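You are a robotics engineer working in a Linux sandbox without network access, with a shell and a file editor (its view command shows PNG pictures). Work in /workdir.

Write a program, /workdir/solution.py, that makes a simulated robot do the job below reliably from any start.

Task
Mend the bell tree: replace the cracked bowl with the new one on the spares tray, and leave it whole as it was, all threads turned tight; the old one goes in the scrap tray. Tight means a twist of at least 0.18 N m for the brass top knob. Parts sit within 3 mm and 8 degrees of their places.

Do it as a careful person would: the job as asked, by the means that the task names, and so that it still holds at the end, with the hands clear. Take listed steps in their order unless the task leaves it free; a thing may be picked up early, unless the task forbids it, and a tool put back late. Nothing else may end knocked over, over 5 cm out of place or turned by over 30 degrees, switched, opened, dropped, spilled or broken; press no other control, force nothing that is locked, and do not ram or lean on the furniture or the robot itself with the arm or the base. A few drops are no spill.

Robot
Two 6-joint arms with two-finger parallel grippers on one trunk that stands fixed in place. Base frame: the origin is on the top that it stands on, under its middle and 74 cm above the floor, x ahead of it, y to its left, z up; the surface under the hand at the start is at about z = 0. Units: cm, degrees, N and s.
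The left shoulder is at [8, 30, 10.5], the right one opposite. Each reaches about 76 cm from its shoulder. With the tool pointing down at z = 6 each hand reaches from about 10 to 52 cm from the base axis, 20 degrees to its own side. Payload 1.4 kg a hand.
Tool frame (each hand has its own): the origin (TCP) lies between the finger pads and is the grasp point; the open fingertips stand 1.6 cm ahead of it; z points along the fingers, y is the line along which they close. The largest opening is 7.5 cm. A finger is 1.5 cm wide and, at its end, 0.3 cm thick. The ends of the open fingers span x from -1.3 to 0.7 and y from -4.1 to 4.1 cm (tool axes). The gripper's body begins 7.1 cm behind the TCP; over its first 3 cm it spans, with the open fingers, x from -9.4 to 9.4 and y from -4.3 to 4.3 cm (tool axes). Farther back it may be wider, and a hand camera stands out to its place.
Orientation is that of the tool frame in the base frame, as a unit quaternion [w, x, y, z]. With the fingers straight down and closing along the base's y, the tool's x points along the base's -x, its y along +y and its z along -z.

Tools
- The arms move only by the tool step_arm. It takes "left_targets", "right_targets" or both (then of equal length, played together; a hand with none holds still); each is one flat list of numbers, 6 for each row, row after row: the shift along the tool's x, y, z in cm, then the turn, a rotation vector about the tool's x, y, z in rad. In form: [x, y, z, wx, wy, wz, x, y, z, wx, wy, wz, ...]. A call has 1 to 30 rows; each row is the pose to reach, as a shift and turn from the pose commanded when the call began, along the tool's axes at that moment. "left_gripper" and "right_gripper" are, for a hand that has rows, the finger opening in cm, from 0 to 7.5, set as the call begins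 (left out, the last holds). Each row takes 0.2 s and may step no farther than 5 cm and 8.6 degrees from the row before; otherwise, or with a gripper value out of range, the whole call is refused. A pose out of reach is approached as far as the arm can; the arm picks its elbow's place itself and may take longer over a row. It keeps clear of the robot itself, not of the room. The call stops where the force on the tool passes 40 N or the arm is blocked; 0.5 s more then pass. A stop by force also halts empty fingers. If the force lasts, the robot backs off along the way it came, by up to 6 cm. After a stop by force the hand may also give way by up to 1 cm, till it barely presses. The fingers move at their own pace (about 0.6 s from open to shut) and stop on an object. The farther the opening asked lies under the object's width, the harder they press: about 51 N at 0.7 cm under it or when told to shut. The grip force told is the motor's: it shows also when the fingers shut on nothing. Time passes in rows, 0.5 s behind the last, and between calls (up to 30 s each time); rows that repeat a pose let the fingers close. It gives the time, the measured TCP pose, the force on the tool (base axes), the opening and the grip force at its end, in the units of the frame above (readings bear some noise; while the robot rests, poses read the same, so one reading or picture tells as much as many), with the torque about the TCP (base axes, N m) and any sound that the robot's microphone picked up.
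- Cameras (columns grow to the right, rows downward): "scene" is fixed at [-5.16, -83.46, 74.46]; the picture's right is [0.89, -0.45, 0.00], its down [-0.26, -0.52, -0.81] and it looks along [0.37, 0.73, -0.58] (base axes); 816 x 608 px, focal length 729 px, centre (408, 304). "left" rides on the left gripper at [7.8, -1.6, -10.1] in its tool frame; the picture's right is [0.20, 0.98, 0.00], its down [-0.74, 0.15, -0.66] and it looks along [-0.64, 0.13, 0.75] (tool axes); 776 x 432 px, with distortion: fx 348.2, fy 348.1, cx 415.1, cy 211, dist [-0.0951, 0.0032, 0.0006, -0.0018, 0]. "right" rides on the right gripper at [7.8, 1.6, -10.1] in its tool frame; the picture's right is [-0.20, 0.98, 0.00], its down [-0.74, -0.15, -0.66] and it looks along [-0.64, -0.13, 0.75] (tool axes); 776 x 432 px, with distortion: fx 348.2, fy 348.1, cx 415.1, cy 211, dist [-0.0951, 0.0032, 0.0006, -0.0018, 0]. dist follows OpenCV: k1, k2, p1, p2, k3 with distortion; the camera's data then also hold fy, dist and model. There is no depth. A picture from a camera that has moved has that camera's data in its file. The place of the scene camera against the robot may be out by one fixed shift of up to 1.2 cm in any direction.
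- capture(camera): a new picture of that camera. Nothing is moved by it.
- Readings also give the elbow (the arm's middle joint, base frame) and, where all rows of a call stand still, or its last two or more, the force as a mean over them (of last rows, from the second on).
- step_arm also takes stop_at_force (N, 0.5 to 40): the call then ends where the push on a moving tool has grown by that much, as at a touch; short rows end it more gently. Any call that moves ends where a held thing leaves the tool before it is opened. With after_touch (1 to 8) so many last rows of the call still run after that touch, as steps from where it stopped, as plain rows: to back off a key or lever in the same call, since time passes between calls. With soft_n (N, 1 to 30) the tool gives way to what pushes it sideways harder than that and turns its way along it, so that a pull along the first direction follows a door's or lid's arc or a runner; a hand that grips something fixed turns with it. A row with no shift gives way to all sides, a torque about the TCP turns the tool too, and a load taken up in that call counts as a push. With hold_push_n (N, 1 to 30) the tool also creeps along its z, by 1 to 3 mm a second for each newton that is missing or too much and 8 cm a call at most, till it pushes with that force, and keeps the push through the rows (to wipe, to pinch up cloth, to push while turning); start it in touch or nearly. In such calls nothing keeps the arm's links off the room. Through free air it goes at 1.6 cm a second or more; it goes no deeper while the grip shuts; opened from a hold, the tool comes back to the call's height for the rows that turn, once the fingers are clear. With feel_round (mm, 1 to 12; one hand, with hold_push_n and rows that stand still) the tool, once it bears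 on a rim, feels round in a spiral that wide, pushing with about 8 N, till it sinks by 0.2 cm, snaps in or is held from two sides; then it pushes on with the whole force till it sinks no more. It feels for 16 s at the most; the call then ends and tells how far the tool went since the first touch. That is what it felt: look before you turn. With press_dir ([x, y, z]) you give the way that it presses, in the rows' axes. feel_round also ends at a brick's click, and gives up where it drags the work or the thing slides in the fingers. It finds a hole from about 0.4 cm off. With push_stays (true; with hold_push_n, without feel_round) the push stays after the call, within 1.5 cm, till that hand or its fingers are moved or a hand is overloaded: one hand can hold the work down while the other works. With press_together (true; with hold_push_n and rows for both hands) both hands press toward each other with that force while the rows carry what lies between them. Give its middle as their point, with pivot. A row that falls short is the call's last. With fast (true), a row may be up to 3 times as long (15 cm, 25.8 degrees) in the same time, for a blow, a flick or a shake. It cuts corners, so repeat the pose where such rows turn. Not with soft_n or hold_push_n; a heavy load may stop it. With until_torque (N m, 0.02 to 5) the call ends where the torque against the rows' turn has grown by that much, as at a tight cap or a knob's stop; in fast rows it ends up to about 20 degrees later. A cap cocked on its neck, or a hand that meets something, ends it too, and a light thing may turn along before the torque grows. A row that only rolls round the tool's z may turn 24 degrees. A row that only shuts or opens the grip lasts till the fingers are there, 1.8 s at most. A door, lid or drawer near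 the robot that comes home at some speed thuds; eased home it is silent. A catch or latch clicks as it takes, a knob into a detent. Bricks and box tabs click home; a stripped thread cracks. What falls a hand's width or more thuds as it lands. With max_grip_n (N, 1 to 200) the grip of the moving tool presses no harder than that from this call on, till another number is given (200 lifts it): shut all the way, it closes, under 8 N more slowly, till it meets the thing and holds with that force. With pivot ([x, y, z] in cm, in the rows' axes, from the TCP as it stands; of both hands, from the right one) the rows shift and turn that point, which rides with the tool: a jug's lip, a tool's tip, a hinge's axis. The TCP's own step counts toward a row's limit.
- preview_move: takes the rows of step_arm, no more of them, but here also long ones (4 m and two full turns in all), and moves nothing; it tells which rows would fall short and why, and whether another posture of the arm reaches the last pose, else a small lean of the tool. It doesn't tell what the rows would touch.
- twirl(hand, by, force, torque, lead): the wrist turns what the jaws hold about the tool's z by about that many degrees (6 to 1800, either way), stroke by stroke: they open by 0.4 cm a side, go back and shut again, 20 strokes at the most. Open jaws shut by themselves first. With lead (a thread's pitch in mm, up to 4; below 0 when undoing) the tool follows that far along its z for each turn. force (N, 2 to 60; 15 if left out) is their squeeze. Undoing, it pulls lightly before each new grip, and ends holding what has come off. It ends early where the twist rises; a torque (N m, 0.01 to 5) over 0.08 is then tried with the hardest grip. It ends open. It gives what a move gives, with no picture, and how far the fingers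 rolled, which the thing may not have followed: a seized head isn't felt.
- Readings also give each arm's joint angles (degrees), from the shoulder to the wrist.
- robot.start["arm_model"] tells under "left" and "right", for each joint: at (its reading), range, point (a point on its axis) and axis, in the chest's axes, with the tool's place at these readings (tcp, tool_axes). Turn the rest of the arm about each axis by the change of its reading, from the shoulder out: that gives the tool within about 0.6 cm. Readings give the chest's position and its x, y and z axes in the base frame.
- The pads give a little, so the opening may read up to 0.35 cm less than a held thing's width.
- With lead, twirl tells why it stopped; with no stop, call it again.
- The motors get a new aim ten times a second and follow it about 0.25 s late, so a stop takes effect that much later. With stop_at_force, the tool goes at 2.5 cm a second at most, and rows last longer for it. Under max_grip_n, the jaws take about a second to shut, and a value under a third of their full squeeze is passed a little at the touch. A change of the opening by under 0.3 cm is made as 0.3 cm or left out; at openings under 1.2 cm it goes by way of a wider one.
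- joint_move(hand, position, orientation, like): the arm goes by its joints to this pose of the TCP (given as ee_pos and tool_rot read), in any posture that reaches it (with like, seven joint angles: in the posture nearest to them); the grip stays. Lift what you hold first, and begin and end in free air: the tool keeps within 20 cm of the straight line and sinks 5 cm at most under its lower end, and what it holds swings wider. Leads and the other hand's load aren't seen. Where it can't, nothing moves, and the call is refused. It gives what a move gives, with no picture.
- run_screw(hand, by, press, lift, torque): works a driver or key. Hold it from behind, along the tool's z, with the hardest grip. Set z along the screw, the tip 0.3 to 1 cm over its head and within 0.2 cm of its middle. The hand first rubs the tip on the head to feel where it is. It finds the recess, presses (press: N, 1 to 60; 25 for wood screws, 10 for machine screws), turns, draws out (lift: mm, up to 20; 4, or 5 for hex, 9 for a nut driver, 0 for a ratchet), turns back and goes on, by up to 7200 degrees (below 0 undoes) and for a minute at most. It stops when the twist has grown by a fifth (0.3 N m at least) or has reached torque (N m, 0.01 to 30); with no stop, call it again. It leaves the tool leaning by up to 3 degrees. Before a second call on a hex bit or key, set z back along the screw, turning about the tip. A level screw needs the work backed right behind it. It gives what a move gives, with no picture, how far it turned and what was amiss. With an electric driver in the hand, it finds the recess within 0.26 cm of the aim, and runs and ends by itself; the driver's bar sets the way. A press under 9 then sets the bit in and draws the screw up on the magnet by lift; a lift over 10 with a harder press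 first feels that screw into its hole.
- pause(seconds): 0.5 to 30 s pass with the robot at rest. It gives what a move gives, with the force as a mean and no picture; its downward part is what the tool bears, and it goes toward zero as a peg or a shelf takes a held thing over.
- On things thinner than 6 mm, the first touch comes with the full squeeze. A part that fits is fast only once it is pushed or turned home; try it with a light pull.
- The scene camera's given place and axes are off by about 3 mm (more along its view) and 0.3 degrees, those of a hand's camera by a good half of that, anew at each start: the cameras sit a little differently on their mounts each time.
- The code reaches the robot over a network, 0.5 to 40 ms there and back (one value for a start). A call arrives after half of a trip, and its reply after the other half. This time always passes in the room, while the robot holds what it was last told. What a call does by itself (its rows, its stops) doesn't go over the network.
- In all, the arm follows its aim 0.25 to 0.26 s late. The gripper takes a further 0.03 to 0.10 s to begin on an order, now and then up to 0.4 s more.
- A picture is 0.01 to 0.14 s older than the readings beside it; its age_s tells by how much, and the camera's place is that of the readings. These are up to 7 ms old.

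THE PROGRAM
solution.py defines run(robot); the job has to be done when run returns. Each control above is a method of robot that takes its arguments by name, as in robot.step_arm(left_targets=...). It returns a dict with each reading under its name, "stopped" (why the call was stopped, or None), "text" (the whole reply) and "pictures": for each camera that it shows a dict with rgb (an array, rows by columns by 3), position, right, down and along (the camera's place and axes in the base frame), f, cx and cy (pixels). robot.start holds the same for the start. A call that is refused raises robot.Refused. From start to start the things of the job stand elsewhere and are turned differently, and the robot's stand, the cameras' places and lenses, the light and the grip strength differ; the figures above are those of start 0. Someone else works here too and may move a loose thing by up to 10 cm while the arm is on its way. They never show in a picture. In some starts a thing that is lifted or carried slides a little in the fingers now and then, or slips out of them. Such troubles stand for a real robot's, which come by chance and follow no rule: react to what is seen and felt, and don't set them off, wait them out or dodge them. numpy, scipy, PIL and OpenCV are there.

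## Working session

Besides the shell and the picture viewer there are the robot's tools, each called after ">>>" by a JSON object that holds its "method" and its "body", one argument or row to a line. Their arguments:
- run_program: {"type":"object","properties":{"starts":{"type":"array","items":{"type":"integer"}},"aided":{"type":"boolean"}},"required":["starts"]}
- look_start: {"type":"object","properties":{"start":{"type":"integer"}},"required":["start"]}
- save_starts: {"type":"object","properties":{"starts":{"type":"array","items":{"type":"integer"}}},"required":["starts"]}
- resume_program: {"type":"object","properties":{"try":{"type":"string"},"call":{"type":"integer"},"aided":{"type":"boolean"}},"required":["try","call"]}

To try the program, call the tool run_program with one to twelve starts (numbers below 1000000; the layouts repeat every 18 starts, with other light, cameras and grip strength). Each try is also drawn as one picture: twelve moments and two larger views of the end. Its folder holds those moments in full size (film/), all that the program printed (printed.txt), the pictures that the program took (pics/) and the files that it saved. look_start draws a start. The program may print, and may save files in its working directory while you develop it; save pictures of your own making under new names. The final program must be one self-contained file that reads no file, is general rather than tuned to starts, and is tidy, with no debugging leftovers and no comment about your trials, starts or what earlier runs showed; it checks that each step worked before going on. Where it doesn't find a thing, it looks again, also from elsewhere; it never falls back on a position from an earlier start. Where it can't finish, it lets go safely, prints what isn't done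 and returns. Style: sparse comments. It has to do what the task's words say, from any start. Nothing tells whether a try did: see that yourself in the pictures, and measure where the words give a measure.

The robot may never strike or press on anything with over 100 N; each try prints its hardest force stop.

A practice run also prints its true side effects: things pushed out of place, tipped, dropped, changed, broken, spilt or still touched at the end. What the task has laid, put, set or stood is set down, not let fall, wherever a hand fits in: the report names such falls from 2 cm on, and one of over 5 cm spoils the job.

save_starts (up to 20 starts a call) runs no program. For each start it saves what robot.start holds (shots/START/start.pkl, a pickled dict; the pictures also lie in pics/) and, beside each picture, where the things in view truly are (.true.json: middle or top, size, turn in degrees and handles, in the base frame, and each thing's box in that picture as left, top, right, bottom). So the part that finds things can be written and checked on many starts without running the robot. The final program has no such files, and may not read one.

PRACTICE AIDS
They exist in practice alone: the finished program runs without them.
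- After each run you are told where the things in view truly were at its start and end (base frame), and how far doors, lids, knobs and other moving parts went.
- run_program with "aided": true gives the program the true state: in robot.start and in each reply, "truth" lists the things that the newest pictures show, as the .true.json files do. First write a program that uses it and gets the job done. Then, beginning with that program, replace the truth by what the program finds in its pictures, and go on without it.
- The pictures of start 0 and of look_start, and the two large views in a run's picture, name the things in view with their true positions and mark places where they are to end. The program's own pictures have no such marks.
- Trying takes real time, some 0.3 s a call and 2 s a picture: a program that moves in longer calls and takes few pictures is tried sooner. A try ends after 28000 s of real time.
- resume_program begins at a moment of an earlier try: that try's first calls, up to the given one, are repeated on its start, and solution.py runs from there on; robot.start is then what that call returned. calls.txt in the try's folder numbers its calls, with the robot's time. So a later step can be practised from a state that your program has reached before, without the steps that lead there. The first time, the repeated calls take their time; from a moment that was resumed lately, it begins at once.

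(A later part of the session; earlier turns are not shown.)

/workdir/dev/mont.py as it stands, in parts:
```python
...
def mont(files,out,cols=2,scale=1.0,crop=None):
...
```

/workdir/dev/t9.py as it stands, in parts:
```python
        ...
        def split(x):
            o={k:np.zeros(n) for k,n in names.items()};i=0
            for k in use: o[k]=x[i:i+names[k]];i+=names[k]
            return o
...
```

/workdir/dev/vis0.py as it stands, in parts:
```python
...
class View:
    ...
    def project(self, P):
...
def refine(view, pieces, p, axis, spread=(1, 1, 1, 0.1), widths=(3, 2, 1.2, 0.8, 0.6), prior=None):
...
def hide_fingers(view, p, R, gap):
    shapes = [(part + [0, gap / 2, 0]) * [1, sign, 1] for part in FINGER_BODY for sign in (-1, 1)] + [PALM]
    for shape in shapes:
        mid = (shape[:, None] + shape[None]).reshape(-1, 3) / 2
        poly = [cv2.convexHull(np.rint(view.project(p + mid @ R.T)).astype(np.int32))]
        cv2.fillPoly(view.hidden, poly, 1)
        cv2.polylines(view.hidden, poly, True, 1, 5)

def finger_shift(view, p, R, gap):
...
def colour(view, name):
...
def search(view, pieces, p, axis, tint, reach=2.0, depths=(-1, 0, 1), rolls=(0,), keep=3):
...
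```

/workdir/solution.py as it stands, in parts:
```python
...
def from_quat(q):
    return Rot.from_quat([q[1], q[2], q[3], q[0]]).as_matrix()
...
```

```bash
cd /workdir/dev && cat > a_geo.py <<'EOF'
import cv2
import numpy as np
from scipy.optimize import least_squares
from scipy.spatial.transform import Rotation

UP = np.array([0.0, 0.0, 1.0])


def unit(v):
    return np.asarray(v, float) / np.linalg.norm(v)


def rot(v):
    return Rotation.from_rotvec(v).as_matrix()


def rotvec(R):
    return Rotation.from_matrix(R).as_rotvec()


def angle(a, b):
    return np.degrees(np.arccos(np.clip(unit(a) @ unit(b), -1, 1)))


def heading(yaw):
    return np.array([np.cos(np.radians(yaw)), np.sin(np.radians(yaw)), 0.0])


def attitude(yaw, lean):
    """Fingers down and closing level, then tipped by lean towards the heading yaw."""
    return rot(np.radians(yaw) * UP) @ np.diag([-1.0, 1.0, -1.0]) @ rot([0, -np.radians(lean), 0])


class Trouble(Exception):
    pass

EOF
cat > c_parts.py <<'EOF'

def bowl_shape(radius):
    r = radius - 0.05
    dome = [(0.04, 1.1), (0.155, 1.35), (0.33, 1.55), (0.55, 1.71), (1, 1.77)]
    return [np.array([(r, 0.02), (r + 0.01, 0.75)] + [(r - k * (r - 0.8), z) for k, z in dome])]

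BASE = [np.array([(6.18, 0), (6.18, 1.16), (5.92, 1.31)])]
ROD = [np.array([(0.3, 10.5), (0.3, 20.1)])]
SPACER = [np.array([(0.75, 0), (0.75, 2.2)])]
COLLAR = [np.array([(1.09, 0), (1.09, 0.9)])]
KNOB = [np.array([(1.3, 0.08), (1.32, 1.08), (1.12, 1.2)]),
        np.array([(0.58, 1.3), (0.71, 1.55), (0.7, 1.85), (0.5, 2.2), (0.25, 2.38), (0.02, 2.51)])]

class Part:
    def __init__(self, name, shape, seat, tint, width, bite):
        self.name, self.shape, self.seat, self.tint, self.width, self.bite = name, shape, seat, tint, width, bite

def make_stack():
    stack = []
    for i in range(6):
        z = 3.69 + 2.491 * i
        stack.append(Part('spacer %d' % (i + 1), SPACER, z - 0.69, 'brown', 1.5, 0.9))
        stack.append(Part('bowl %d' % (i + 1), bowl_shape(3 - 0.2 * i), z, 'brass', 6 - 0.4 * i, 0.2))
    return stack + [Part('collar', COLLAR, 17.95, 'red', 2.15, 0.2), Part('knob', KNOB, 18.9, 'brass', 2.6, 0.25)]

def tree_shape(stack, origin=15):
    pieces = BASE + [pc + [0, part.seat] for part in stack for pc in part.shape]
    if stack[-1].name != 'knob':
        pieces.append(np.array([(0.3, pieces[-1][:, 1].max()), (0.3, 20.1)]))
    return [pc - [0, origin] for pc in pieces]
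EOF
cat > d_hand.py <<'EOF'

JOINTS = [0, 1, 3, 4, 5, 6]


class Hand:
    """One arm. Poses p, R are those of the fingertips once the joints' offsets are allowed for."""

    def __init__(self, robot, side):
        self.robot, self.side = robot, side
        model, chest = robot.start['arm_model'][side], np.array(robot.start['chest position'])
        self.zero = np.radians(model['at'])[JOINTS]
        self.limits = np.radians(model['range'])[JOINTS]
        self.points = np.array(model['point'])[JOINTS] + chest
        self.axes = np.array([unit(model['axis'][i]) for i in JOINTS])
        self.tool = np.array(model['tcp']) + chest, rot(rotvec(np.array(model['tool_axes']).T))
        self.offsets = np.zeros(6)
        self.mount = np.zeros(3)
        self.read(robot.start)
        self.sent, self.astray = self.told, True
        self.aim, self.trim = (self.p, self.R), np.zeros(3)

    def chain(self, q):
        R, t, points, axes = np.eye(3), np.zeros(3), [], []
        for point, axis, turn in zip(self.points, self.axes, rot(self.axes * (q - self.zero)[:, None])):
            points.append(R @ point + t)
            axes.append(R @ axis)
            R, t = R @ turn, t + R @ (point - turn @ point)
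        return R @ self.tool[0] + t, R @ self.tool[1], np.array(points), np.array(axes)

    def solve(self, p, R, q=None):
        if q is None:
            q = np.radians([self.bearing(p) * self.axes[0, 2], 0, 100, 55, 90, 0])
        for _ in range(40):
            here, turned, points, axes = self.chain(q + self.offsets)
            miss = np.r_[p - here, 20 * rotvec(R @ turned.T)]
            if np.linalg.norm(miss) < 2e-3:
                return q
            J = np.vstack([np.cross(axes, here - points).T, 20 * axes.T])
            step = np.linalg.solve(J.T @ J + 0.5 * np.eye(6), J.T @ miss)
            q = np.clip(q + step * min(1, 0.4 / np.abs(step).max()), *self.limits.T)
        return None

    def bearing(self, p):
        return np.degrees(np.arctan2(p[1] - self.points[0, 1], p[0] - self.points[0, 0]))

    def read(self, reply):
        get = lambda name: np.array(reply['%s_%s' % (self.side, name)], float)
        self.told = get('ee_pos'), Rotation.from_quat(np.roll(get('tool_rot'), -1)).as_matrix()
        self.q = np.radians(get('joint angles'))[JOINTS]
        self.gap, self.squeeze = float(get('finger_gap')), float(get('finger_force'))
        self.force, self.torque = get('contact_force'), get('torque')
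        self.p, self.R = self.corrected(*self.told)

    def corrected(self, p, R):
        p0, R0 = self.chain(self.q)[:2]
        p1, R1 = self.chain(self.q + self.offsets)[:2]
        return p1 + R1 @ R0.T @ (p - p0), R1 @ R0.T @ R

    def set_offsets(self, offsets):
        self.offsets = offsets
        self.p, self.R = self.corrected(*self.told)
        self.aim, self.trim = self.corrected(*self.sent), np.zeros(3)

    def look(self):
        reply = self.robot.capture(camera=self.side)
        view = View(reply['pictures'][self.side])
        view.C, R = self.corrected(view.C - self.told[1] @ self.mount, view.R.T)
        view.R = R.T
        hide_fingers(view, self.p, self.R, self.gap)
        DEV.shot(self, view, reply)  #DEV
        return view

    def plan(self, stops, pace):
        (p, R), q, rows = self.aim, self.q, []
        for p1, R1 in stops:
            turn = rotvec(R1 @ R.T)
            n = int(max(1, np.ceil(np.linalg.norm(p1 - p) / pace), np.ceil(np.degrees(np.linalg.norm(turn)) / 7.5)))
            for k in np.arange(1, n + 1) / n:
                q = self.solve(p + k * (p1 - p) + self.trim, rot(k * turn) @ R, q)
                if q is None:
                    raise Trouble('the %s hand cannot reach %s' % (self.side, np.round(p1, 1)))
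                rows.append(self.chain(q)[:2])
            p, R = p1, R1
        return rows

    def follow(self, stops, pace=3.0, grip=None, wait=0, **options):
        """Runs through the poses in straight lines; False if the move was cut short."""
        rows = self.plan(stops, pace)
        rows += rows[-1:] * wait
        if grip is not None:
            options[self.side + '_gripper'] = float(np.clip(grip, 0, 7.5))
        for i in range(0, len(rows), 30):
            p0, R0 = self.sent
            flat = np.ravel([np.r_[R0.T @ (p - p0), rotvec(R0.T @ R)] for p, R in rows[i:i + 30]])
            reply = self.robot.step_arm(**{self.side + '_targets': flat.tolist()}, **options)
            self.read(reply)
            self.sent = rows[i:i + 30][-1]
            self.astray |= 'out of reach' in reply['text']
            DEV.moved(self, stops[-1], reply)  #DEV
            if reply['stopped']:
                self.sent, self.astray = self.told, True
                self.aim, self.trim = (self.p, self.R), np.zeros(3)
                return False
        self.aim = stops[-1]
        return True

    def move(self, p, R=None, **options):
        return self.follow([(np.array(p, float), self.aim[1] if R is None else R)], **options)

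    def fingers(self, gap, wait=2, **options):
        return self.follow([self.aim], grip=gap, wait=wait, **options)

    def settle(self, p, R=None, within=0.08, tries=4, **options):
        """Moves, then trims away what the joints' friction left over."""
        ok = self.move(p, R, **options)
        for _ in range(tries):
            if not ok or np.linalg.norm(p - self.p) < within:
                break
            self.trim = np.clip(self.trim + 0.8 * (p - self.p), -0.8, 0.8)
            ok = self.move(p)
        return ok

    def anchor(self):
        """After a stop the commanded pose is unknown; an absolute move in free air sets it anew."""
        if self.astray:
            p, R = self.told
            reply = self.robot.joint_move(hand=self.side, position=p.tolist(),
                                          orientation=np.roll(Rotation.from_matrix(R).as_quat(), 1).tolist(),
                                          like=np.insert(np.degrees(self.q), 2, 0).tolist())
            self.read(reply)
            self.sent, self.astray = (p, R), False
            self.set_offsets(self.offsets)
            DEV.moved(self, self.aim, reply)  #DEV
EOF
cat > z_dev.py <<'EOF'

import pickle, time, os, copy
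np.set_printoptions(precision=2, suppress=True, linewidth=200)
class Dev:
    def __init__(self):
        self.shots = []; self.f = None; self.truth = []; self.tag = ''; self.calls = 0; self.t = 0
    def log(self, *a):
        if self.f is None: self.f = open('log.txt', 'a')
        print('[%d]' % self.calls, *a, file=self.f, flush=True)
    def shot(self, hand, view, reply):
        self.calls += 1
        self.truth = [t for t in reply.get('truth', []) if 'centre' in t and 'size' in t]
        n = len(self.shots); view.n = n
        self.shots.append(dict(n=n, tag=self.tag, side=hand.side if hand else 'scene', C=view.C, R=view.R, f=view.f, c=view.c, dist=view.dist, truth=self.truth, call=self.calls,
                               **(dict(p=hand.p, Rt=hand.R, gap=hand.gap, q=hand.q) if hand else {})))
        self.log('  shot', n, hand.side if hand else 'scene', self.tag)
    def moved(self, h, aim, reply):
        self.calls += 1; self.t = reply['time_s']
        extra = [l for l in reply['text'].split('\n') if not l.startswith(('time_s', 'left_', 'right_', 'chest', 'left joints allow', 'right joints allow'))]
        self.log('    mv', h.side[0], aim[0], 'err', h.p - aim[0], np.degrees(rotvec(h.R @ aim[1].T)).round(1), 'F', h.force, 'T', h.torque, 'gap', h.gap, h.squeeze, 't', reply['time_s'], *extra)
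    def true(self, *names):
        return [(t['name'][:7], t['size'][1], t['centre'], t['yaw'], t['tilt']) for t in self.truth if any(n in t['name'] for n in names)]
    def dump(self):
        pickle.dump(self.shots, open('shots.pkl', 'wb'))
DEV = Dev()
EOF
cat > e3.py <<'EOF'

LEAN = 32
def see_tree(hand, stack, foot, reach=2.0, origin=15):
    view = hand.look()
    shape = tree_shape(stack, origin)
    p0 = foot + origin * UP
    cands = search(view, shape, p0, UP, colour(view, 'brass'), reach, np.arange(-2, 2.1) if reach > 1.5 else (0,), (-.06, 0, .06) if reach > 1.5 else (0,))
    fits = [f for f in (refine(view, shape, c[2], c[3]) for c in cands) if f]
    f = max(fits, key=lambda f: (f['w'] - 0.3).sum())
    f = refine(view, shape, f['p'], f['axis'])
    DEV.log('tree', f['p'] - origin * UP, np.degrees(f['axis'][:2]), round(f['score'], 2), len(f['w']))
    return f

def calibrate(hand, sights, guess):
    def misfit(x):
        out = [x[:6] / 0.03, (x[6:] - guess[:2]) / 1.0]
        for q, p, axis in sights:
            p1, R1 = hand.chain(q + x[:6])[:2]
            out += [(p1 + R1 @ p - np.r_[x[6:], 15]) / 0.08, (R1 @ axis)[:2] / 0.008]
        return np.concatenate(out)
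    r = least_squares(misfit, np.r_[hand.offsets, guess[:2]], loss='soft_l1')
    hand.set_offsets(r.x[:6])
    DEV.log('calib', np.degrees(r.x[:6]), r.x[6:], np.sqrt(np.mean(r.fun[8:] ** 2)))
    return np.r_[r.x[6:], 0]

def grip_point(foot, part, yaw):
    return foot + (part.bite + 1.66) * UP - 0.35 * heading(yaw)

def setup(robot):
    L, Rr = Hand(robot, 'left'), Hand(robot, 'right')
    guess = np.r_[[t for t in robot.start['truth'] if t['name'] == 'bell tree stand'][0]['centre'][:2], 0]
    for h in (L, Rr):
        h.mount, w = finger_shift(View(robot.start['pictures'][h.side]), h.p, h.R, h.gap)
        DEV.log('mount', h.mount, w)
        h.anchor()
    foot = guess
    b = L.bearing(foot)
    L.move([36, 30, 26], attitude(0, LEAN))
    sights = []
    for dy, back, z, lean in ((0, 0, 26, 35), (45, 0, 25, 38), (45, 10, 15, 20), (45, 11, 9, 45), (0, 4, 24, 20), (-45, 0, 25, 38), (0, 0, 24, 32)):
        p, R = foot + z * UP - back * heading(b + dy), attitude(b + dy, lean)
        if L.solve(p, R) is None: DEV.log('skip'); continue
        L.move(p, R)
        f = see_tree(L, make_stack(), foot, 3)
        sights.append((L.q, L.R.T @ (f['p'] - L.p), L.R.T @ f['axis']))
        foot = calibrate(L, sights, guess)
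    br = Rr.bearing(foot)
    Rr.follow([(np.array([34., -30, 19]), attitude(0, 30)), (foot + 18 * UP - 15 * heading(br), attitude(br, 45))])
    f = see_tree(Rr, make_stack(), foot, 3)
    footr = calibrate(Rr, [(Rr.q, Rr.R.T @ (f['p'] - Rr.p), Rr.R.T @ f['axis'])], foot)
    return L, Rr, foot, footr

def run(robot):
    try:
        L, Rr, foot, footr = setup(robot)
        stack = make_stack(); knob = stack[-1]
        b = L.bearing(foot)
        L.settle(grip_point(foot + knob.seat * UP, knob, b), attitude(b, LEAN), grip=5)
        f = see_tree(L, stack, foot, 1, 19)
        c = f['p'] + (knob.seat - 19) * UP
        arc = lambda a0, a1: [(grip_point(c, knob, b + a), attitude(b + a, LEAN)) for a in np.linspace(a0, a1, int(abs(a1 - a0) / 7.4) + 2)[1:]]
        L.trim *= 0
        L.follow(arc(0, -45))
        for k in range(6):
            L.fingers(0, 4)
            L.follow(arc(-45, 45))
            L.fingers(4, 1)
            L.follow(arc(45, -45))
            Rr.look(); DEV.log('TRUE', DEV.true('knob', 'stand', 'collar'))
    finally:
        DEV.dump()
EOF
cat a_geo.py vis0.py c_parts.py d_hand.py z_dev.py e3.py > ../solution.py
```

```text
(no output)
```

>>> {"method": "run_program", "body": {
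  "starts": [0],
  "aided": true
}}

```text
start 0: the program ran to its end; ended at 83 s after 53 calls; force stops 0; side effects: none; picture: runs/004_start0/film.png
truly, at the start (base frame, cm): bell tree stand middle [20.7, 9.8, 10.1], turned -85.0 degrees; bowl middle [20.7, 9.8, 4.6], turned -85.0 degrees; bowl middle [20.7, 9.8, 7.1], turned -85.0 degrees; bowl middle [20.7, 9.8, 9.6], turned -85.0 degrees; bowl middle [26.0, 25.8, 1.5], turned 83.0 degrees; bowl middle [20.7, 9.8, 14.6], turned -85.0 degrees; bowl middle [20.7, 9.8, 17.0], turned -85.0 degrees; red collar middle [20.7, 9.8, 18.4], turned -85.0 degrees; brass top knob middle [20.7, 9.8, 20.2], turned -85.0 degrees; cracked bowl middle [20.7, 9.8, 12.1], turned -85.0 degrees; scrap tray top [28.4, -18.6, 0.4], turned -103.0 degrees; bell tree leaflet middle [57.3, -33.7, 13.3], turned -81.0 degrees; spares tray middle [26.0, 25.8, 0.6], turned -97.0 degrees; scrap tray middle [28.4, -18.6, 1.3], turned -103.0 degrees; blue t-shirt middle [48.7, 3.1, 3.2], its own corners (two of the hem, then the upper outer ends) [[56.6, 3.5, 0.1], [49.4, 2.7, 0.1], [43.8, 12.9, 0.1], [54.2, -4.6, 0.1]], the middle of its top edge [40.3, 5.3, 0.5], 20% lying open
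truly, at the end (base frame, cm): bell tree stand middle [20.7, 9.8, 10.1], turned -85.0 degrees; bowl middle [20.7, 9.8, 4.6], turned -85.0 degrees; bowl middle [20.7, 9.8, 7.1], turned -85.0 degrees; bowl middle [20.7, 9.8, 9.6], turned -85.0 degrees; bowl middle [26.0, 25.8, 1.5], turned 83.0 degrees; bowl middle [20.7, 9.8, 14.6], turned -85.0 degrees; wooden spacer middle [20.7, 9.8, 16.6], turned -85.0 degrees; bowl middle [20.7, 9.8, 17.0], turned -85.0 degrees; red collar middle [20.7, 9.8, 18.4], turned -85.0 degrees; brass top knob middle [20.7, 9.8, 20.3], turned 97.0 degrees; cracked bowl middle [20.7, 9.8, 12.1], turned -85.0 degrees; scrap tray top [28.4, -18.6, 0.4], turned -103.0 degrees; spares tray middle [26.0, 25.8, 0.6], turned -97.0 degrees; scrap tray middle [28.4, -18.6, 1.3], turned -103.0 degrees; blue t-shirt middle [48.7, 3.1, 3.2], its own corners (two of the hem, then the upper outer ends) [[56.6, 3.5, 0.1], [49.4, 2.7, 0.1], [43.8, 12.9, 0.1], [54.2, -4.6, 0.1]], the middle of its top edge [40.3, 5.3, 0.5], 20% lying open
```

```bash
cd /workdir/runs/004_start0; grep -v shot log.txt | cut -c1-200 | head -48;  grep TRUE log.txt; tail -3 calls.txt | cut -c1-200; ls pics | grep png | tr '\n' ' '
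```

```text
[0] mount [ 0.05 -0.39 -0.06] 0.8820047091388744
[1]     mv l [39.86 29.55 11.31] err [0. 0. 0.] [0. 0. 0.] F [-0.5 -0.6 -0.4] T [-0.03 -0.04 -0.02] gap 7.49 0.0 t 0.8
[1] mount [ 0.03 -0.08  0.12] 0.8460138020275915
[2]     mv r [ 39.56 -29.62  12.18] err [0. 0. 0.] [0. 0. 0.] F [ 0.4  0.5 -0.1] T [ 0.02  0.   -0.03] gap 7.49 0.1 t 1.6
[3]     mv l [36. 30. 26.] err [-0.14  0.07 -0.1 ] [-0.3  0.2  0. ] F [ 3.  -0.5  3.1] T [-0.05  0.05  0.  ] gap 7.49 0.1 t 3.3
[4]     mv l [20.7  9.8 26. ] err [-0.29  0.17 -0.1 ] [ 0.2  0.3 -0.1] F [0.9 1.5 0.6] T [ 0.01  0.09 -0.16] gap 7.49 0.2 t 5.7
[5] tree [20.85  8.19  0.8 ] [-0.43  1.86] 0.79 198
[5] calib [-0.35  0.01  1.13  0.68  0.65 -0.3 ] [20.79  9.09] 0.05281454361201981
[6]     mv l [20.79  9.09 25.  ] err [-0.07 -0.07 -0.07] [ 0.   0.3 -0.2] F [ 1.   3.4 -4.1] T [-0.1   0.03 -0.1 ] gap 7.49 0.0 t 7.8
[7] tree [20.61  8.86  0.1 ] [0.64 2.18] 0.8 185
[7] calib [-0.33 -0.59  1.38  1.62  0.79 -1.11] [20.47  9.71] 1.1678879299383476
[8]     mv l [10.6  11.26 15.  ] err [0.09 0.06 0.01] [ 0.4 -0.2 -0.1] F [ 0.4 -2.4  3.4] T [ 0.05 -0.1  -0.05] gap 7.49 0.1 t 9.6
[9] tree [20.25  9.62  0.02] [-0.46  1.39] 0.76 593
[9] calib [-0.31 -0.7   1.31  2.31  0.61 -0.85] [20.18  9.93] 1.256419951647727
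[10]     mv l [ 9.32 11.64  9.  ] err [-0.03  0.28  0.07] [0.4 0.3 0. ] F [ 1.4 -0.5  2.6] T [ 0.12  0.11 -0.03] gap 7.49 0.1 t 11.4
[11] tree [19.97  9.86  0.32] [-0.72  1.59] 0.68 686
[11] calib [-0.45 -1.12  1.55  2.31 -0.12 -1.54] [19.95  9.98] 1.3839073749633348
[12]     mv l [17.59 13.22 24.  ] err [ 0.01  0.03 -0.16] [-0.2  0.  -0. ] F [-3.5  2.1 -6.1] T [-0.06 -0.19  0.13] gap 7.49 0.0 t 13.7
[13] tree [19.98 10.   -0.06] [0.01 0.44] 0.76 410
[13] calib [-0.44 -1.09  1.47  2.4  -0.13 -1.55] [19.94  9.99] 1.261853563442845
[14]     mv l [19.94  9.99 25.  ] err [ 0.07 -0.03 -0.06] [-0.1 -0.4  0.1] F [-2.2 -1.   2. ] T [0.09 0.   0.12] gap 7.49 0.1 t 16.3
[15] tree [19.98 10.08 -0.05] [-0.52 -1.49] 0.74 182
[15] calib [-0.52 -1.04  1.38  2.5  -0.29 -1.57] [19.92 10.01] 1.3430614347370189
[16]     mv l [19.92 10.01 24.  ] err [0.02 0.03 0.08] [-0.2 -0.1 -0.1] F [ 0.8  3.  -3.1] T [-0.1   0.   -0.12] gap 7.49 0.0 t 18.6
[17] tree [19.93 10.06  0.01] [ 0.77 -0.64] 0.81 208
[17] calib [-0.51 -1.37  1.69  2.27 -0.19 -1.61] [19.95 10.05] 1.2786449068926888
[18]     mv r [15.01 -4.11 18.  ] err [-0.16 -0.22 -0.05] [-0.4  0.4 -0.2] F [ 1.2 -3.6 -3.9] T [0.12 0.11 0.04] gap 7.49 0.0 t 22.7
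[19] tree [21.28  9.17 -1.08] [1.75 1.83] 0.75 435
[19] calib [ 1.35 -0.72  0.32 -1.65  0.12 -1.2 ] [20.52 10.01] 0.26160020120445115
[20]     mv l [19.74 10.34 20.81] err [ 0.09 -0.04  0.01] [ 0.4 -0.1  0.3] F [-0.1 -3.1  4.7] T [0.15 0.06 0.07] gap 4.99 0.1 t 24.0
[21]     mv l [19.74 10.34 20.81] err [ 0.06 -0.02  0.04] [ 0.2 -0.1  0.2] F [-2.2  1.5 -4.2] T [-0.07 -0.12  0.09] gap 4.99 0.1 t 24.8
[22] tree [19.89 10.1   0.03] [-0.14  0.42] 0.76 346
[23]     mv l [19.95 10.44 20.84] err [-0.02 -0.02 -0.07] [ 0.2 -0.   0.1] F [-2.4  0.2 -3.3] T [-0.04 -0.08  0.04] gap 4.99 0.2 t 27.0
[24]     mv l [19.95 10.44 20.84] err [-0.14 -0.04 -0.06] [0.3 0.2 0. ] F [-0.5  0.7 -0.1] T [-0.09  0.06  0.02] gap 2.5 50.6 t 28.7
[25]     mv l [19.54 10.16 20.84] err [0.01 0.07 0.08] [-0.5  0.   0.3] F [ 0.6  6.6 -0.3] T [-0.32  0.13 -0.18] gap 2.47 50.7 t 31.9
[26]     mv l [19.54 10.16 20.84] err [-0.04 -0.01  0.08] [-0.4 -0.1 -0.1] F [ 0.6  0.2 -0.4] T [0.   0.03 0.  ] gap 3.98 0.1 t 33.0
[27]     mv l [19.95 10.44 20.84] err [-0.01 -0.05 -0.09] [-0.3 -0.2  0.2] F [-2.6  0.4 -3.1] T [ 0.03 -0.08  0.09] gap 3.98 0.0 t 36.2
[28] TRUE [('bell tr', 12.4, [20.7, 9.8, 10.1], -85.0, 0), ('red col', 2.1, [20.7, 9.8, 18.4], -85.0, 0), ('brass t', 2.5, [20.7, 9.8, 20.2], 3.0, 0)]
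[29]     mv l [19.95 10.44 20.84] err [-0.1  -0.03 -0.04] [-0.   0.3  0.2] F [-0.7  0.2 -0.2] T [-0.03  0.16 -0.03] gap 2.42 51.0 t 38.0
[30]     mv l [19.54 10.16 20.84] err [0.03 0.07 0.08] [-0.6 -0.2 -0.3] F [1.8 0.6 3.7] T [-0.13  0.12 -0.13] gap 2.39 51.3 t 41.1
[31]     mv l [19.54 10.16 20.84] err [-0.02 -0.03 -0.05] [0.1 0.2 0. ] F [ 0.4  1.1 -0.2] T [-0.04  0.02 -0.04] gap 4.0 0.1 t 42.3
[32]     mv l [19.95 10.44 20.84] err [-0.02 -0.06 -0.1 ] [ 0.  -0.3  0.3] F [-1.9  1.1 -3.7] T [-0.06 -0.02  0.08] gap 4.0 0.2 t 45.5
[33] TRUE [('bell tr', 12.4, [20.7, 9.8, 10.1], -85.0, 0), ('red col', 2.1, [20.7, 9.8, 18.4], -85.0, 0), ('brass t', 2.5, [20.7, 9.8, 20.2], 95.0, 0)]
[34]     mv l [19.95 10.44 20.84] err [-0.1   0.01 -0.06] [ 0.1 -0.2 -0.1] F [-0.7  1.4  0.5] T [0.01 0.18 0.06] gap 2.5 50.8 t 47.2
[35]     mv l [19.54 10.16 20.84] err [-0.04  0.09  0.05] [-0.6 -0.  -0. ] F [2.2 1.6 1.9] T [-0.25  0.11 -0.11] gap 2.5 50.9 t 50.4
[36]     mv l [19.54 10.16 20.84] err [-0.04  0.01 -0.01] [-0.3  0.1 -0.1] F [ 0.8  0.6 -1.5] T [-0.03  0.01 -0.02] gap 3.98 0.1 t 51.5
[37]     mv l [19.95 10.44 20.84] err [-0.05  0.02 -0.1 ] [-0.  -0.3  0.1] F [-2.6  0.7 -3.3] T [-0.07 -0.04  0.05] gap 3.98 0.0 t 54.7
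[38] TRUE [('bell tr', 12.4, [20.7, 9.8, 10.1], -85.0, 0), ('red col', 2.1, [20.7, 9.8, 18.4], -85.0, 0), ('brass t', 2.5, [20.7, 9.8, 20.2], -175.0, 0)]
[28] TRUE [('bell tr', 12.4, [20.7, 9.8, 10.1], -85.0, 0), ('red col', 2.1, [20.7, 9.8, 18.4], -85.0, 0), ('brass t', 2.5, [20.7, 9.8, 20.2], 3.0, 0)]
[33] TRUE [('bell tr', 12.4, [20.7, 9.8, 10.1], -85.0, 0), ('red col', 2.1, [20.7, 9.8, 18.4], -85.0, 0), ('brass t', 2.5, [20.7, 9.8, 20.2], 95.0, 0)]
[38] TRUE [('bell tr', 12.4, [20.7, 9.8, 10.1], -85.0, 0), ('red col', 2.1, [20.7, 9.8, 18.4], -85.0, 0), ('brass t', 2.5, [20.7, 9.8, 20.2], -175.0, 0)]
[43] TRUE [('bell tr', 12.4, [20.7, 9.8, 10.1], -85.0, 0), ('red col', 2.1, [20.7, 9.8, 18.4], -85.0, 0), ('brass t', 2.5, [20.7, 9.8, 20.3], -84.0, 0)]
[48] TRUE [('bell tr', 12.4, [20.7, 9.8, 10.1], -85.0, 0), ('red col', 2.1, [20.7, 9.8, 18.4], -85.0, 0), ('brass t', 2.5, [20.7, 9.8, 20.3], 6.0, 0)]
[53] TRUE [('bell tr', 12.4, [20.7, 9.8, 10.1], -85.0, 0), ('red col', 2.1, [20.7, 9.8, 18.4], -85.0, 0), ('brass t', 2.5, [20.7, 9.8, 20.3], 97.0, 0)]
51 79.7 s step_arm
52 82.9 s step_arm
53 82.9 s capture
000_left.png 000_right.png 000_scene.png 006_left.png 008_left.png 010_left.png 013_left.png 015_left.png 017_left.png 020_left.png 022_right.png 026_left.png 033_right.png 040_right.png 046_right.png 052_right.png 059_right.png 065_right.png 
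```

```bash
cd /workdir/dev && python3 - <<'EOF'
s=open('e3.py').read()
head=s[:s.index('def run(robot):')]
open('e_head.py','w').write(head)
open('e4.py','w').write('''
def run(robot):
    try:
        L, Rr, foot, footr = setup(robot)
        stack = make_stack(); knob = stack[-1]
        b = L.bearing(foot); R0 = attitude(b, LEAN)
        L.settle(grip_point(foot + knob.seat * UP, knob, b), R0, grip=5)
        f = see_tree(L, stack, foot, 1, 19)
        c = f['p'] + (knob.seat - 19) * UP
        arc = lambda a0, a1: [(grip_point(c, knob, b + a), attitude(b + a, LEAN)) for a in np.linspace(a0, a1, int(abs(a1 - a0) / 7.4) + 2)[1:]]
        L.trim *= 0
        L.follow(arc(0, -45))
        for k in range(60):
            L.fingers(0, 2)
            L.follow(arc(-45, 45))
            c[2] += 0.025
            if k % 2:
                z0 = L.p[2]
                L.move(L.aim[0] + 0.6 * UP, pace=0.3)
                Rr.look(); DEV.log('TRUE', k, 'rise', round(L.p[2] - z0, 2), L.force, DEV.true('knob', 'stand'))
                if DEV.true('knob')[0][2][2] - DEV.true('stand')[0][2][2] > 10.1 + 0.025 * k + 0.35: break
                L.move(L.aim[0] - 0.6 * UP, pace=0.3)
            L.fingers(3.8, 1)
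            L.follow(arc(45, -45))
        L.move(L.aim[0] + 1.2 * UP)
        c[2] += 2.2
        L.follow(arc(45, 0))
        spots = [np.r_[L.points[0, :2], 0] + r * heading(a) for r, a in ((40, 20), (40, 35), (40, 50), (30, 25), (30, 45), (30, 65), (40, 65))]
        for n, spot in enumerate(spots):
            part = stack.pop(); DEV.tag = 'held ' + part.name
            L.look(); Rr.look(); DEV.log('TRUE', DEV.true(part.name.split()[0]))
            bs = L.bearing(spot); Rs = attitude(bs, LEAN); g = grip_point(spot, part, bs)
            L.follow([(foot + 24 * UP, R0), (np.array([32., 28, 23]), attitude(0, LEAN)), (g + 1.0 * UP, Rs)])
            for d in (0.4, 0.2, 0, -0.2):
                L.move(g + d * UP)
            L.fingers(part.width + 1.5)
            DEV.tag = 'laid ' + part.name
            L.look()
            L.move(g + 3 * UP, grip=7.5); L.look(); DEV.log('TRUE', DEV.true(part.name.split()[0]))
            if n == 6: break
            L.follow([(g + 8 * UP, Rs), (np.array([32., 28, 23]), attitude(0, LEAN)), (foot + 23.5 * UP, R0)])
            part = stack[-1]; DEV.tag = 'take ' + part.name
            L.settle(grip_point(foot + part.seat * UP, part, b), grip=min(7.5, part.width + 2.5))
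            f = see_tree(L, stack, foot, 1, part.seat)
            L.settle(grip_point(f['p'], part, b))
            L.fingers(0, 4, max_grip_n=30)
            L.move(grip_point(np.r_[f['p'][:2], 20.8], part, b), pace=0.7)
    finally:
        DEV.dump()
''')
EOF
cat a_geo.py vis0.py c_parts.py d_hand.py z_dev.py e_head.py e4.py > ../solution.py
```

```text
(no output)
```

>>> {"method": "run_program", "body": {
  "starts": [0],
  "aided": true
}}

```text
start 0: the program ran to its end; ended at 793 s after 493 calls; force stops 0; side effects: none; picture: runs/005_start0/film.png
truly, at the start (base frame, cm): bell tree stand middle [20.7, 9.8, 10.1], turned -85.0 degrees; bowl middle [20.7, 9.8, 4.6], turned -85.0 degrees; bowl middle [20.7, 9.8, 7.1], turned -85.0 degrees; bowl middle [20.7, 9.8, 9.6], turned -85.0 degrees; bowl middle [26.0, 25.8, 1.5], turned 83.0 degrees; bowl middle [20.7, 9.8, 14.6], turned -85.0 degrees; bowl middle [20.7, 9.8, 17.0], turned -85.0 degrees; red collar middle [20.7, 9.8, 18.4], turned -85.0 degrees; brass top knob middle [20.7, 9.8, 20.2], turned -85.0 degrees; cracked bowl middle [20.7, 9.8, 12.1], turned -85.0 degrees; scrap tray top [28.4, -18.6, 0.4], turned -103.0 degrees; bell tree leaflet middle [57.3, -33.7, 13.3], turned -81.0 degrees; spares tray middle [26.0, 25.8, 0.6], turned -97.0 degrees; scrap tray middle [28.4, -18.6, 1.3], turned -103.0 degrees; blue t-shirt middle [48.7, 3.1, 3.2], its own corners (two of the hem, then the upper outer ends) [[56.6, 3.5, 0.1], [49.4, 2.7, 0.1], [43.8, 12.9, 0.1], [54.2, -4.6, 0.1]], the middle of its top edge [40.3, 5.3, 0.5], 20% lying open
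truly, at the end (base frame, cm): bell tree stand middle [20.7, 9.8, 10.1], turned -85.0 degrees; bowl middle [20.7, 9.8, 4.6], turned -85.0 degrees; bowl middle [20.7, 9.8, 7.1], turned -85.0 degrees; bowl middle [20.7, 9.8, 9.6], turned -85.0 degrees; wooden spacer middle [20.7, 9.8, 11.6], turned -85.0 degrees; bowl middle [26.0, 25.8, 1.5], turned 83.0 degrees; wooden spacer middle [20.8, 57.4, 1.1], turned 35.0 degrees; bowl middle [29.3, 51.2, 0.9], turned 15.0 degrees; wooden spacer middle [35.0, 42.4, 1.1], turned -5.0 degrees; bowl middle [33.7, 60.4, 0.9], turned 20.0 degrees; red collar middle [33.6, 60.5, 2.3], turned 18.0 degrees; brass top knob middle [40.5, 52.5, 1.3], turned 0.0 degrees; cracked bowl middle [25.2, 66.5, 0.9], turned 35.0 degrees; scrap tray top [28.4, -18.6, 0.4], turned -103.0 degrees; scrap tray middle [28.4, -18.6, 1.3], turned -103.0 degrees; spares tray middle [26.0, 25.8, 0.6], turned -97.0 degrees
```

```bash
cd /workdir/runs/005_start0; grep TRUE log.txt | cut -c1-200 | head -30; tail -2 log.txt
```

```text
[34] TRUE 1 rise 0.06 [ 1.2  2.8 -4.8] [('bell tr', 12.4, [20.7, 9.8, 10.1], -85.0, 0), ('brass t', 2.5, [20.7, 9.8, 20.2], 97.0, 0)]
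[45] TRUE 3 rise 0.06 [ 1.5  3.5 -5.3] [('bell tr', 12.4, [20.7, 9.8, 10.1], -85.0, 0), ('brass t', 2.5, [20.7, 9.8, 20.3], -83.0, 0)]
[56] TRUE 5 rise 0.03 [ 2.1  2.7 -5.8] [('bell tr', 12.4, [20.7, 9.8, 10.1], -85.0, 0), ('brass t', 2.5, [20.7, 9.8, 20.3], 98.0, 0)]
[67] TRUE 7 rise 0.05 [ 1.7  3.  -4.9] [('bell tr', 12.4, [20.7, 9.8, 10.1], -85.0, 0), ('brass t', 2.5, [20.7, 9.8, 20.4], -82.0, 0)]
[78] TRUE 9 rise 0.05 [-0.3  3.1 -6.5] [('bell tr', 12.4, [20.7, 9.8, 10.1], -85.0, 0), ('brass t', 2.5, [20.7, 9.8, 20.4], 98.0, 0)]
[89] TRUE 11 rise 0.05 [ 1.6  2.4 -5.4] [('bell tr', 12.4, [20.7, 9.8, 10.1], -85.0, 0), ('brass t', 2.5, [20.7, 9.8, 20.5], -82.0, 0)]
[100] TRUE 13 rise 0.03 [ 2.4  2.7 -4.6] [('bell tr', 12.4, [20.7, 9.8, 10.1], -85.0, 0), ('brass t', 2.5, [20.7, 9.8, 20.5], 99.0, 0)]
[111] TRUE 15 rise 0.04 [ 1.2  3.  -6.3] [('bell tr', 12.4, [20.7, 9.8, 10.1], -85.0, 0), ('brass t', 2.5, [20.7, 9.8, 20.6], -81.0, 0)]
[122] TRUE 17 rise 0.05 [ 1.6  3.4 -4.3] [('bell tr', 12.4, [20.7, 9.8, 10.1], -85.0, 0), ('brass t', 2.5, [20.7, 9.8, 20.6], 99.0, 0)]
[133] TRUE 19 rise 0.04 [ 1.3  2.3 -4.9] [('bell tr', 12.4, [20.7, 9.8, 10.1], -85.0, 0), ('brass t', 2.5, [20.7, 9.8, 20.7], -81.0, 0)]
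[144] TRUE 21 rise 0.03 [ 1.9  4.7 -3.7] [('bell tr', 12.4, [20.7, 9.8, 10.1], -85.0, 0), ('brass t', 2.5, [20.7, 9.8, 20.7], 98.0, 0)]
[155] TRUE 23 rise 0.38 [ 0.6  2.3 -2.9] [('bell tr', 12.4, [20.7, 9.8, 10.1], -85.0, 0), ('brass t', 2.5, [20.7, 9.7, 21.1], -82.0, 1)]
[166] TRUE 25 rise 0.3 [ 0.4  0.8 -2.2] [('bell tr', 12.4, [20.7, 9.8, 10.1], -85.0, 0), ('brass t', 2.5, [20.7, 9.8, 21.1], 99.0, 2)]
[177] TRUE 27 rise 0.42 [-0.3  0.8 -3.8] [('bell tr', 12.4, [20.7, 9.8, 10.1], -85.0, 0), ('brass t', 2.5, [20.7, 9.7, 21.2], -82.0, 2)]
[188] TRUE 29 rise 0.3 [-0.9  2.  -5. ] [('bell tr', 12.4, [20.7, 9.8, 10.1], -85.0, 0), ('brass t', 2.5, [20.7, 9.7, 21.0], 99.0, 2)]
[199] TRUE 31 rise 0.21 [0.1 1.3 0.3] [('bell tr', 12.4, [20.7, 9.8, 10.1], -85.0, 0), ('brass t', 2.5, [20.7, 9.7, 21.0], -82.0, 2)]
[210] TRUE 33 rise 0.32 [-0.5  1.5 -2.4] [('bell tr', 12.4, [20.7, 9.8, 10.1], -85.0, 0), ('brass t', 2.5, [20.6, 9.7, 21.1], 98.0, 2)]
[221] TRUE 35 rise 0.32 [-1.6  5.  -7.6] [('bell tr', 12.4, [20.7, 9.8, 10.1], -85.0, 0), ('brass t', 2.5, [20.7, 9.7, 21.1], -83.0, 2)]
[232] TRUE 37 rise 0.38 [ 0.4  2.2 -3. ] [('bell tr', 12.4, [20.7, 9.8, 10.1], -85.0, 0), ('brass t', 2.5, [20.7, 9.7, 21.2], 98.0, 2)]
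[243] TRUE 39 rise 0.41 [-0.2  1.6 -3. ] [('bell tr', 12.4, [20.7, 9.8, 10.1], -85.0, 0), ('brass t', 2.5, [20.7, 9.8, 21.2], -82.0, 2)]
[254] TRUE 41 rise 0.37 [ 0.3  1.8 -2.6] [('bell tr', 12.4, [20.7, 9.8, 10.1], -85.0, 0), ('brass t', 2.5, [20.7, 9.7, 21.1], 98.0, 2)]
[265] TRUE 43 rise 0.27 [ 0.7  0.9 -1.7] [('bell tr', 12.4, [20.7, 9.8, 10.1], -85.0, 0), ('brass t', 2.5, [20.7, 9.7, 21.0], -82.0, 2)]
[276] TRUE 45 rise 0.45 [ 0.3  0.9 -2.4] [('bell tr', 12.4, [20.7, 9.8, 10.1], -85.0, 0), ('brass t', 2.5, [20.7, 9.7, 21.2], 98.0, 2)]
[287] TRUE 47 rise 0.27 [ 0.3  0.8 -2.7] [('bell tr', 12.4, [20.7, 9.8, 10.1], -85.0, 0), ('brass t', 2.5, [20.7, 9.7, 21.1], -82.0, 2)]
[298] TRUE 49 rise 0.31 [-0.1  1.7 -2.4] [('bell tr', 12.4, [20.7, 9.8, 10.1], -85.0, 0), ('brass t', 2.5, [20.6, 9.7, 21.1], 98.0, 2)]
[309] TRUE 51 rise 0.36 [ 0.2  2.4 -1.9] [('bell tr', 12.4, [20.7, 9.8, 10.1], -85.0, 0), ('brass t', 2.5, [20.7, 9.7, 21.1], -81.0, 2)]
[320] TRUE 53 rise 0.26 [ 0.2  1.1 -2.9] [('bell tr', 12.4, [20.7, 9.8, 10.1], -85.0, 0), ('brass t', 2.5, [20.7, 9.7, 21.0], 99.0, 3)]
[331] TRUE 55 rise 0.31 [ 0.6  2.1 -3.3] [('bell tr', 12.4, [20.7, 9.8, 10.1], -85.0, 0), ('brass t', 2.5, [20.7, 9.7, 21.1], -79.0, 2)]
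[342] TRUE 57 rise 0.39 [-0.2  3.6 -5.6] [('bell tr', 12.4, [20.7, 9.8, 10.1], -85.0, 0), ('brass t', 2.5, [20.7, 9.7, 21.2], 103.0, 2)]
[353] TRUE 59 rise 0.44 [ 0.   2.1 -3.7] [('bell tr', 12.4, [20.7, 9.8, 10.1], -85.0, 0), ('brass t', 2.5, [20.7, 9.7, 21.2], -74.0, 1)]
[493]   shot 72 left laid bowl 4
[493] TRUE [('bowl', 6.0, [20.7, 9.8, 4.6], -85.0, 0), ('bowl', 5.6, [20.7, 9.8, 7.1], -85.0, 0), ('bowl', 5.2, [20.7, 9.8, 9.6], -85.0, 0), ('bowl', 4.8, [26.0, 25.8, 1.5], 83.0, 0), ('bowl', 4.4, [29.3, 51.2, 0.9], 15.0, 0), ('bowl', 4.0, [33.7, 60.4, 0.9], 20.0, 0), ('cracked', 4.8, [25.2, 66.5, 0.9], 35.0, 0)]
```

```bash
cd /workdir/runs/005_start0; python3 - <<'EOF'
import os,glob,re
fs=sorted(f for f in glob.glob('pics/*.png') if '000_' not in f)
T=[];t=0
for l in open('log.txt'):
    m=re.search(r' t ([\d.]+)',l)
    if m: t=float(m.group(1))
    if ' shot ' in l: T.append((t,l.split('shot')[1].strip()))
p=None
for f,(t,n) in zip(fs,T):
    m=os.path.getmtime(f)
    if p: print(n,'sim %.0f real %.0f;'%(t-p[0],m-p[1]),end=' ')
    p=(t,m)
EOF
echo; sed -n '/take collar/,/laid collar/p' log.txt | cut -c1-190; for r in 003_start0 003_start6; do stat -c '%y' ../$r/pics/000_left.png ../$r/data.pkl; done
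```

```text
1 left sim 2 real 0; 2 left sim 2 real 0; 3 left sim 2 real 0; 4 left sim 2 real 0; 5 left sim 2 real 0; 6 left sim 2 real 0; 7 right sim 4 real 0; 8 left sim 4 real 0; 9 right sim 17 real 0; 10 right sim 20 real 0; 11 right sim 20 real 0; 12 right sim 20 real 0; 13 right sim 20 real 0; 14 right sim 20 real 0; 15 right sim 20 real 0; 16 right sim 21 real 0; 17 right sim 20 real 0; 18 right sim 20 real 0; 19 right sim 20 real 0; 20 right sim 20 real 0; 21 right sim 20 real 0; 22 right sim 20 real 0; 23 right sim 20 real 0; 24 right sim 20 real 0; 25 right sim 20 real 0; 26 right sim 20 real 0; 27 right sim 20 real 0; 28 right sim 20 real 0; 29 right sim 20 real 0; 30 right sim 20 real 0; 31 right sim 20 real 0; 32 right sim 20 real 0; 33 right sim 20 real 0; 34 right sim 20 real 0; 35 right sim 20 real 0; 36 right sim 20 real 0; 37 right sim 20 real 0; 38 right sim 20 real 0; 39 left held knob sim 10 real 0; 40 right held knob sim 0 real 0; 41 left laid knob sim 9 real 0; 42 left laid knob sim 1 real 0; 43 left take collar sim 7 real 0; 44 left held collar sim 8 real 0; 45 right held collar sim 0 real 0; 46 left laid collar sim 9 real 0; 47 left laid collar sim 1 real 0; 48 left take bowl 6 sim 6 real 0; 49 left held bowl 6 sim 9 real 0; 50 right held bowl 6 sim 0 real 0; 51 left laid bowl 6 sim 9 real 0; 52 left laid bowl 6 sim 1 real 0; 53 left take spacer 6 sim 7 real 0; 54 left held spacer 6 sim 9 real 0; 55 right held spacer 6 sim 0 real 0; 56 left laid spacer 6 sim 9 real 0; 57 left laid spacer 6 sim 1 real 0; 58 left take bowl 5 sim 6 real 0; 59 left held bowl 5 sim 7 real 0; 60 right held bowl 5 sim 0 real 0; 61 left laid bowl 5 sim 9 real 0; 62 left laid bowl 5 sim 1 real 0; 63 left take spacer 5 sim 7 real 0; 64 left held spacer 5 sim 6 real 0; 65 right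 held spacer 5 sim 0 real 0; 66 left laid spacer 5 sim 10 real 0; 67 left laid spacer 5 sim 1 real 0; 68 left take bowl 4 sim 7 real 0; 69 left held bowl 4 sim 8 real 0; 70 right held bowl 4 sim 0 real 0; 71 left laid bowl 4 sim 10 real 0; 72 left laid bowl 4 sim 1 real 0; 
[374]   shot 43 left take collar
[374] tree [19.83  9.97 -0.04] [-0.19  0.53] 0.75 318
[375]     mv l [19.63 10.26 19.77] err [ 0.09 -0.02  0.09] [-0.  -0.2 -0.1] F [ 1.7 -0.1  2.2] T [ 0.01  0.   -0.05] gap 4.68 0.1 t 653.1
[376]     mv l [19.63 10.26 19.77] err [-0.08 -0.11  0.08] [-0.1 -0.2 -0.3] F [ 2.2 -1.1  3.1] T [ 0.01 -0.02 -0.08] gap 4.68 0.0 t 653.9
[377]     mv l [19.63 10.26 19.77] err [-0.09  0.05 -0.13] [ 0.   0.1 -0.1] F [-0.5 -0.9  0.5] T [0.03 0.01 0.05] gap 4.68 0.2 t 654.6
[378]     mv l [19.63 10.26 19.77] err [-0.08  0.05 -0.13] [ 0.1 -0.1 -0.1] F [-1.2  0.4 -1. ] T [0.04 0.04 0.  ] gap 4.68 0.1 t 655.3
[379]     mv l [19.63 10.26 19.77] err [ 0.    0.03 -0.02] [ 0. -0.  0.] F [-1.4  1.3 -1.2] T [-0.01  0.01  0.04] gap 4.68 0.0 t 656.1
[380]     mv l [19.63 10.26 19.77] err [ 0.1  -0.02  0.01] [ 0.  -0.2  0.2] F [-0.7  0.2  0.9] T [-0.11 -0.03  0.04] gap 2.42 27.3 t 658.5
[381]     mv l [19.63 10.26 22.66] err [ 0.05  0.03 -0.16] [0.4 0.  0.2] F [-1.2  2.  -3.4] T [-0.07 -0.05  0.  ] gap 2.42 27.0 t 660.0
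[382]   shot 44 left held collar
[383]   shot 45 right held collar
[383] TRUE [('red col', 2.1, [20.7, 9.8, 18.4], -85.0, 0)]
[384]     mv l [38.47 52.73  2.86] err [-0.31 -0.43 -0.21] [-1.   0.3 -0.4] F [-5.7 -5.3 -0.4] T [-0.08  0.11 -0.02] gap 2.42 27.4 t 664.7
[385]     mv l [38.47 52.73  2.26] err [-0.17 -0.21  0.  ] [-0.6  0.2 -0.3] F [-4.8 -4.3  0. ] T [-0.06  0.13  0.06] gap 2.42 27.3 t 665.4
[386]     mv l [38.47 52.73  2.06] err [-0.03 -0.23  0.11] [-0.5  0.1 -0.2] F [1.1 0.7 2.9] T [-0.13  0.14 -0.05] gap 2.42 27.0 t 666.2
[387]     mv l [38.47 52.73  1.86] err [ 0.03 -0.18  0.32] [-0.3 -0.2 -0.2] F [3.3 2.3 3. ] T [-0.1   0.09 -0.02] gap 2.42 27.2 t 666.9
[388]     mv l [38.47 52.73  1.66] err [ 0.06 -0.21  0.49] [-0.3 -0.1 -0.2] F [-0.2  0.4  2.8] T [-0.08  0.07 -0.04] gap 2.42 27.4 t 667.7
[389]     mv l [38.47 52.73  1.66] err [ 0.18 -0.26  0.53] [-0.4 -0.6 -0.4] F [0.8 0.5 2.7] T [-0.08  0.18  0.  ] gap 3.61 0.0 t 669.0
[390]   shot 46 left laid collar
1970-01-01 00:00:00.000000000 +0000
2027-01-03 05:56:15.333619091 +0000
1970-01-01 00:00:00.000000000 +0000
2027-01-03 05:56:09.901619335 +0000
```

```bash
cd /workdir/dev && cat > load.py <<'EOF'
import glob, pickle
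from PIL import Image
def load(run):
    S=pickle.load(open(f'/workdir/runs/{run}/shots.pkl','rb'))
    fs=sorted((f for f in glob.glob(f'/workdir/runs/{run}/pics/*.png')),key=lambda f:int(f.split('/')[-1].split('_')[0]))
    fs=fs[len(fs)-len(S):]
    for s,f in zip(S,fs):
        assert s['side'] in f; s['file']=f
    return S
def rgb(s): return np.array(Image.open(s['file']).convert('RGB'))
def view_of(s):
    v=View(dict(rgb=rgb(s),position=s['C'],right=s['R'][0],down=s['R'][1],along=s['R'][2],f=s['f'][0],fy=s['f'][1],cx=s['c'][0],cy=s['c'][1],dist=s['dist']))
    if s['side']!='scene': hide_fingers(v,s['p'],s['Rt'],s['gap'])
    v.n=s['n']
    return v
def crop(s,P,half=60,k=3):
    v=view_of(s);uv=v.project(P)
    M=np.array([[-k,0,half*k+k*uv[0]],[0,-k,half*k+k*uv[1]]],float)
    return cv2.warpAffine(v.rgb,M,(int(2*half*k),int(2*half*k)),flags=cv2.INTER_CUBIC)
EOF
cat > lib.py <<'EOF'
for f in ('a_geo','vis0','c_parts','d_hand','z_dev','tools','load'): exec(open(f'/workdir/dev/{f}.py').read())
EOF
cat > t10.py <<'EOF'
exec(open('lib.py').read())
S=load('005_start0')
ims=[crop(S[i],[19.9,10,20.3],75,2.4) for i in (39,44,49,54,69)]+[crop(S[i],[20.5,10,20.3],40,4.5) for i in (40,45,50,55,70)]+[crop(S[i],S[i]['p']-UP,75,2.4) for i in (41,46,51,56,71)]
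mont(ims,'../pics/z.png',5)
EOF
python3 t10.py; grep -A6 "held" ../runs/005_start0/log.txt | grep "mv l" | awk '{print}' | cut -c1-100 | awk 'NR%4==0'
```

```text
[364]     mv l [43.25 43.55  1.91] err [ 0.19 -0.39  0.18] [-0.  -0.3 -0.6] F [3.8 0.3 4.3] T [ 0.01
[386]     mv l [38.47 52.73  2.06] err [-0.03 -0.23  0.11] [-0.5  0.1 -0.2] F [1.1 0.7 2.9] T [-0.13
[407]     mv l [31.48 60.36  2.26] err [-0.07 -0.18  0.07] [-0.5 -0.  -0.4] F [-0.8  0.6  0.6] T [-0
[428]     mv l [32.86 42.52  3.56] err [ 0.1  -0.22  0.3 ] [-0.  -0.1 -0.2] F [-0.1  0.1  3.3] T [-0
[432]     mv l [32.86 42.52  2.36] err [ 0.06 -0.09  0.37] [-0.1 -0.1 -0.1] F [2.8 0.6 3.3] T [-0.05
[450]     mv l [26.96 50.96  1.86] err [0.11 0.   0.16] [-0.4 -0.1 -0.2] F [-0.6  0.5  2.5] T [-0.13
[468]     mv l [18.52 56.86  2.76] err [ 0.17 -0.04 -0.03] [-0.1 -0.3 -0.3] F [-1.7 -4.9  1.6] T [-0
[486]     mv l [22.75 65.93  2.26] err [0.19 0.03 0.18] [-0.1 -0.2 -0.3] F [-1.1 -0.5  2.1] T [-0.07
```

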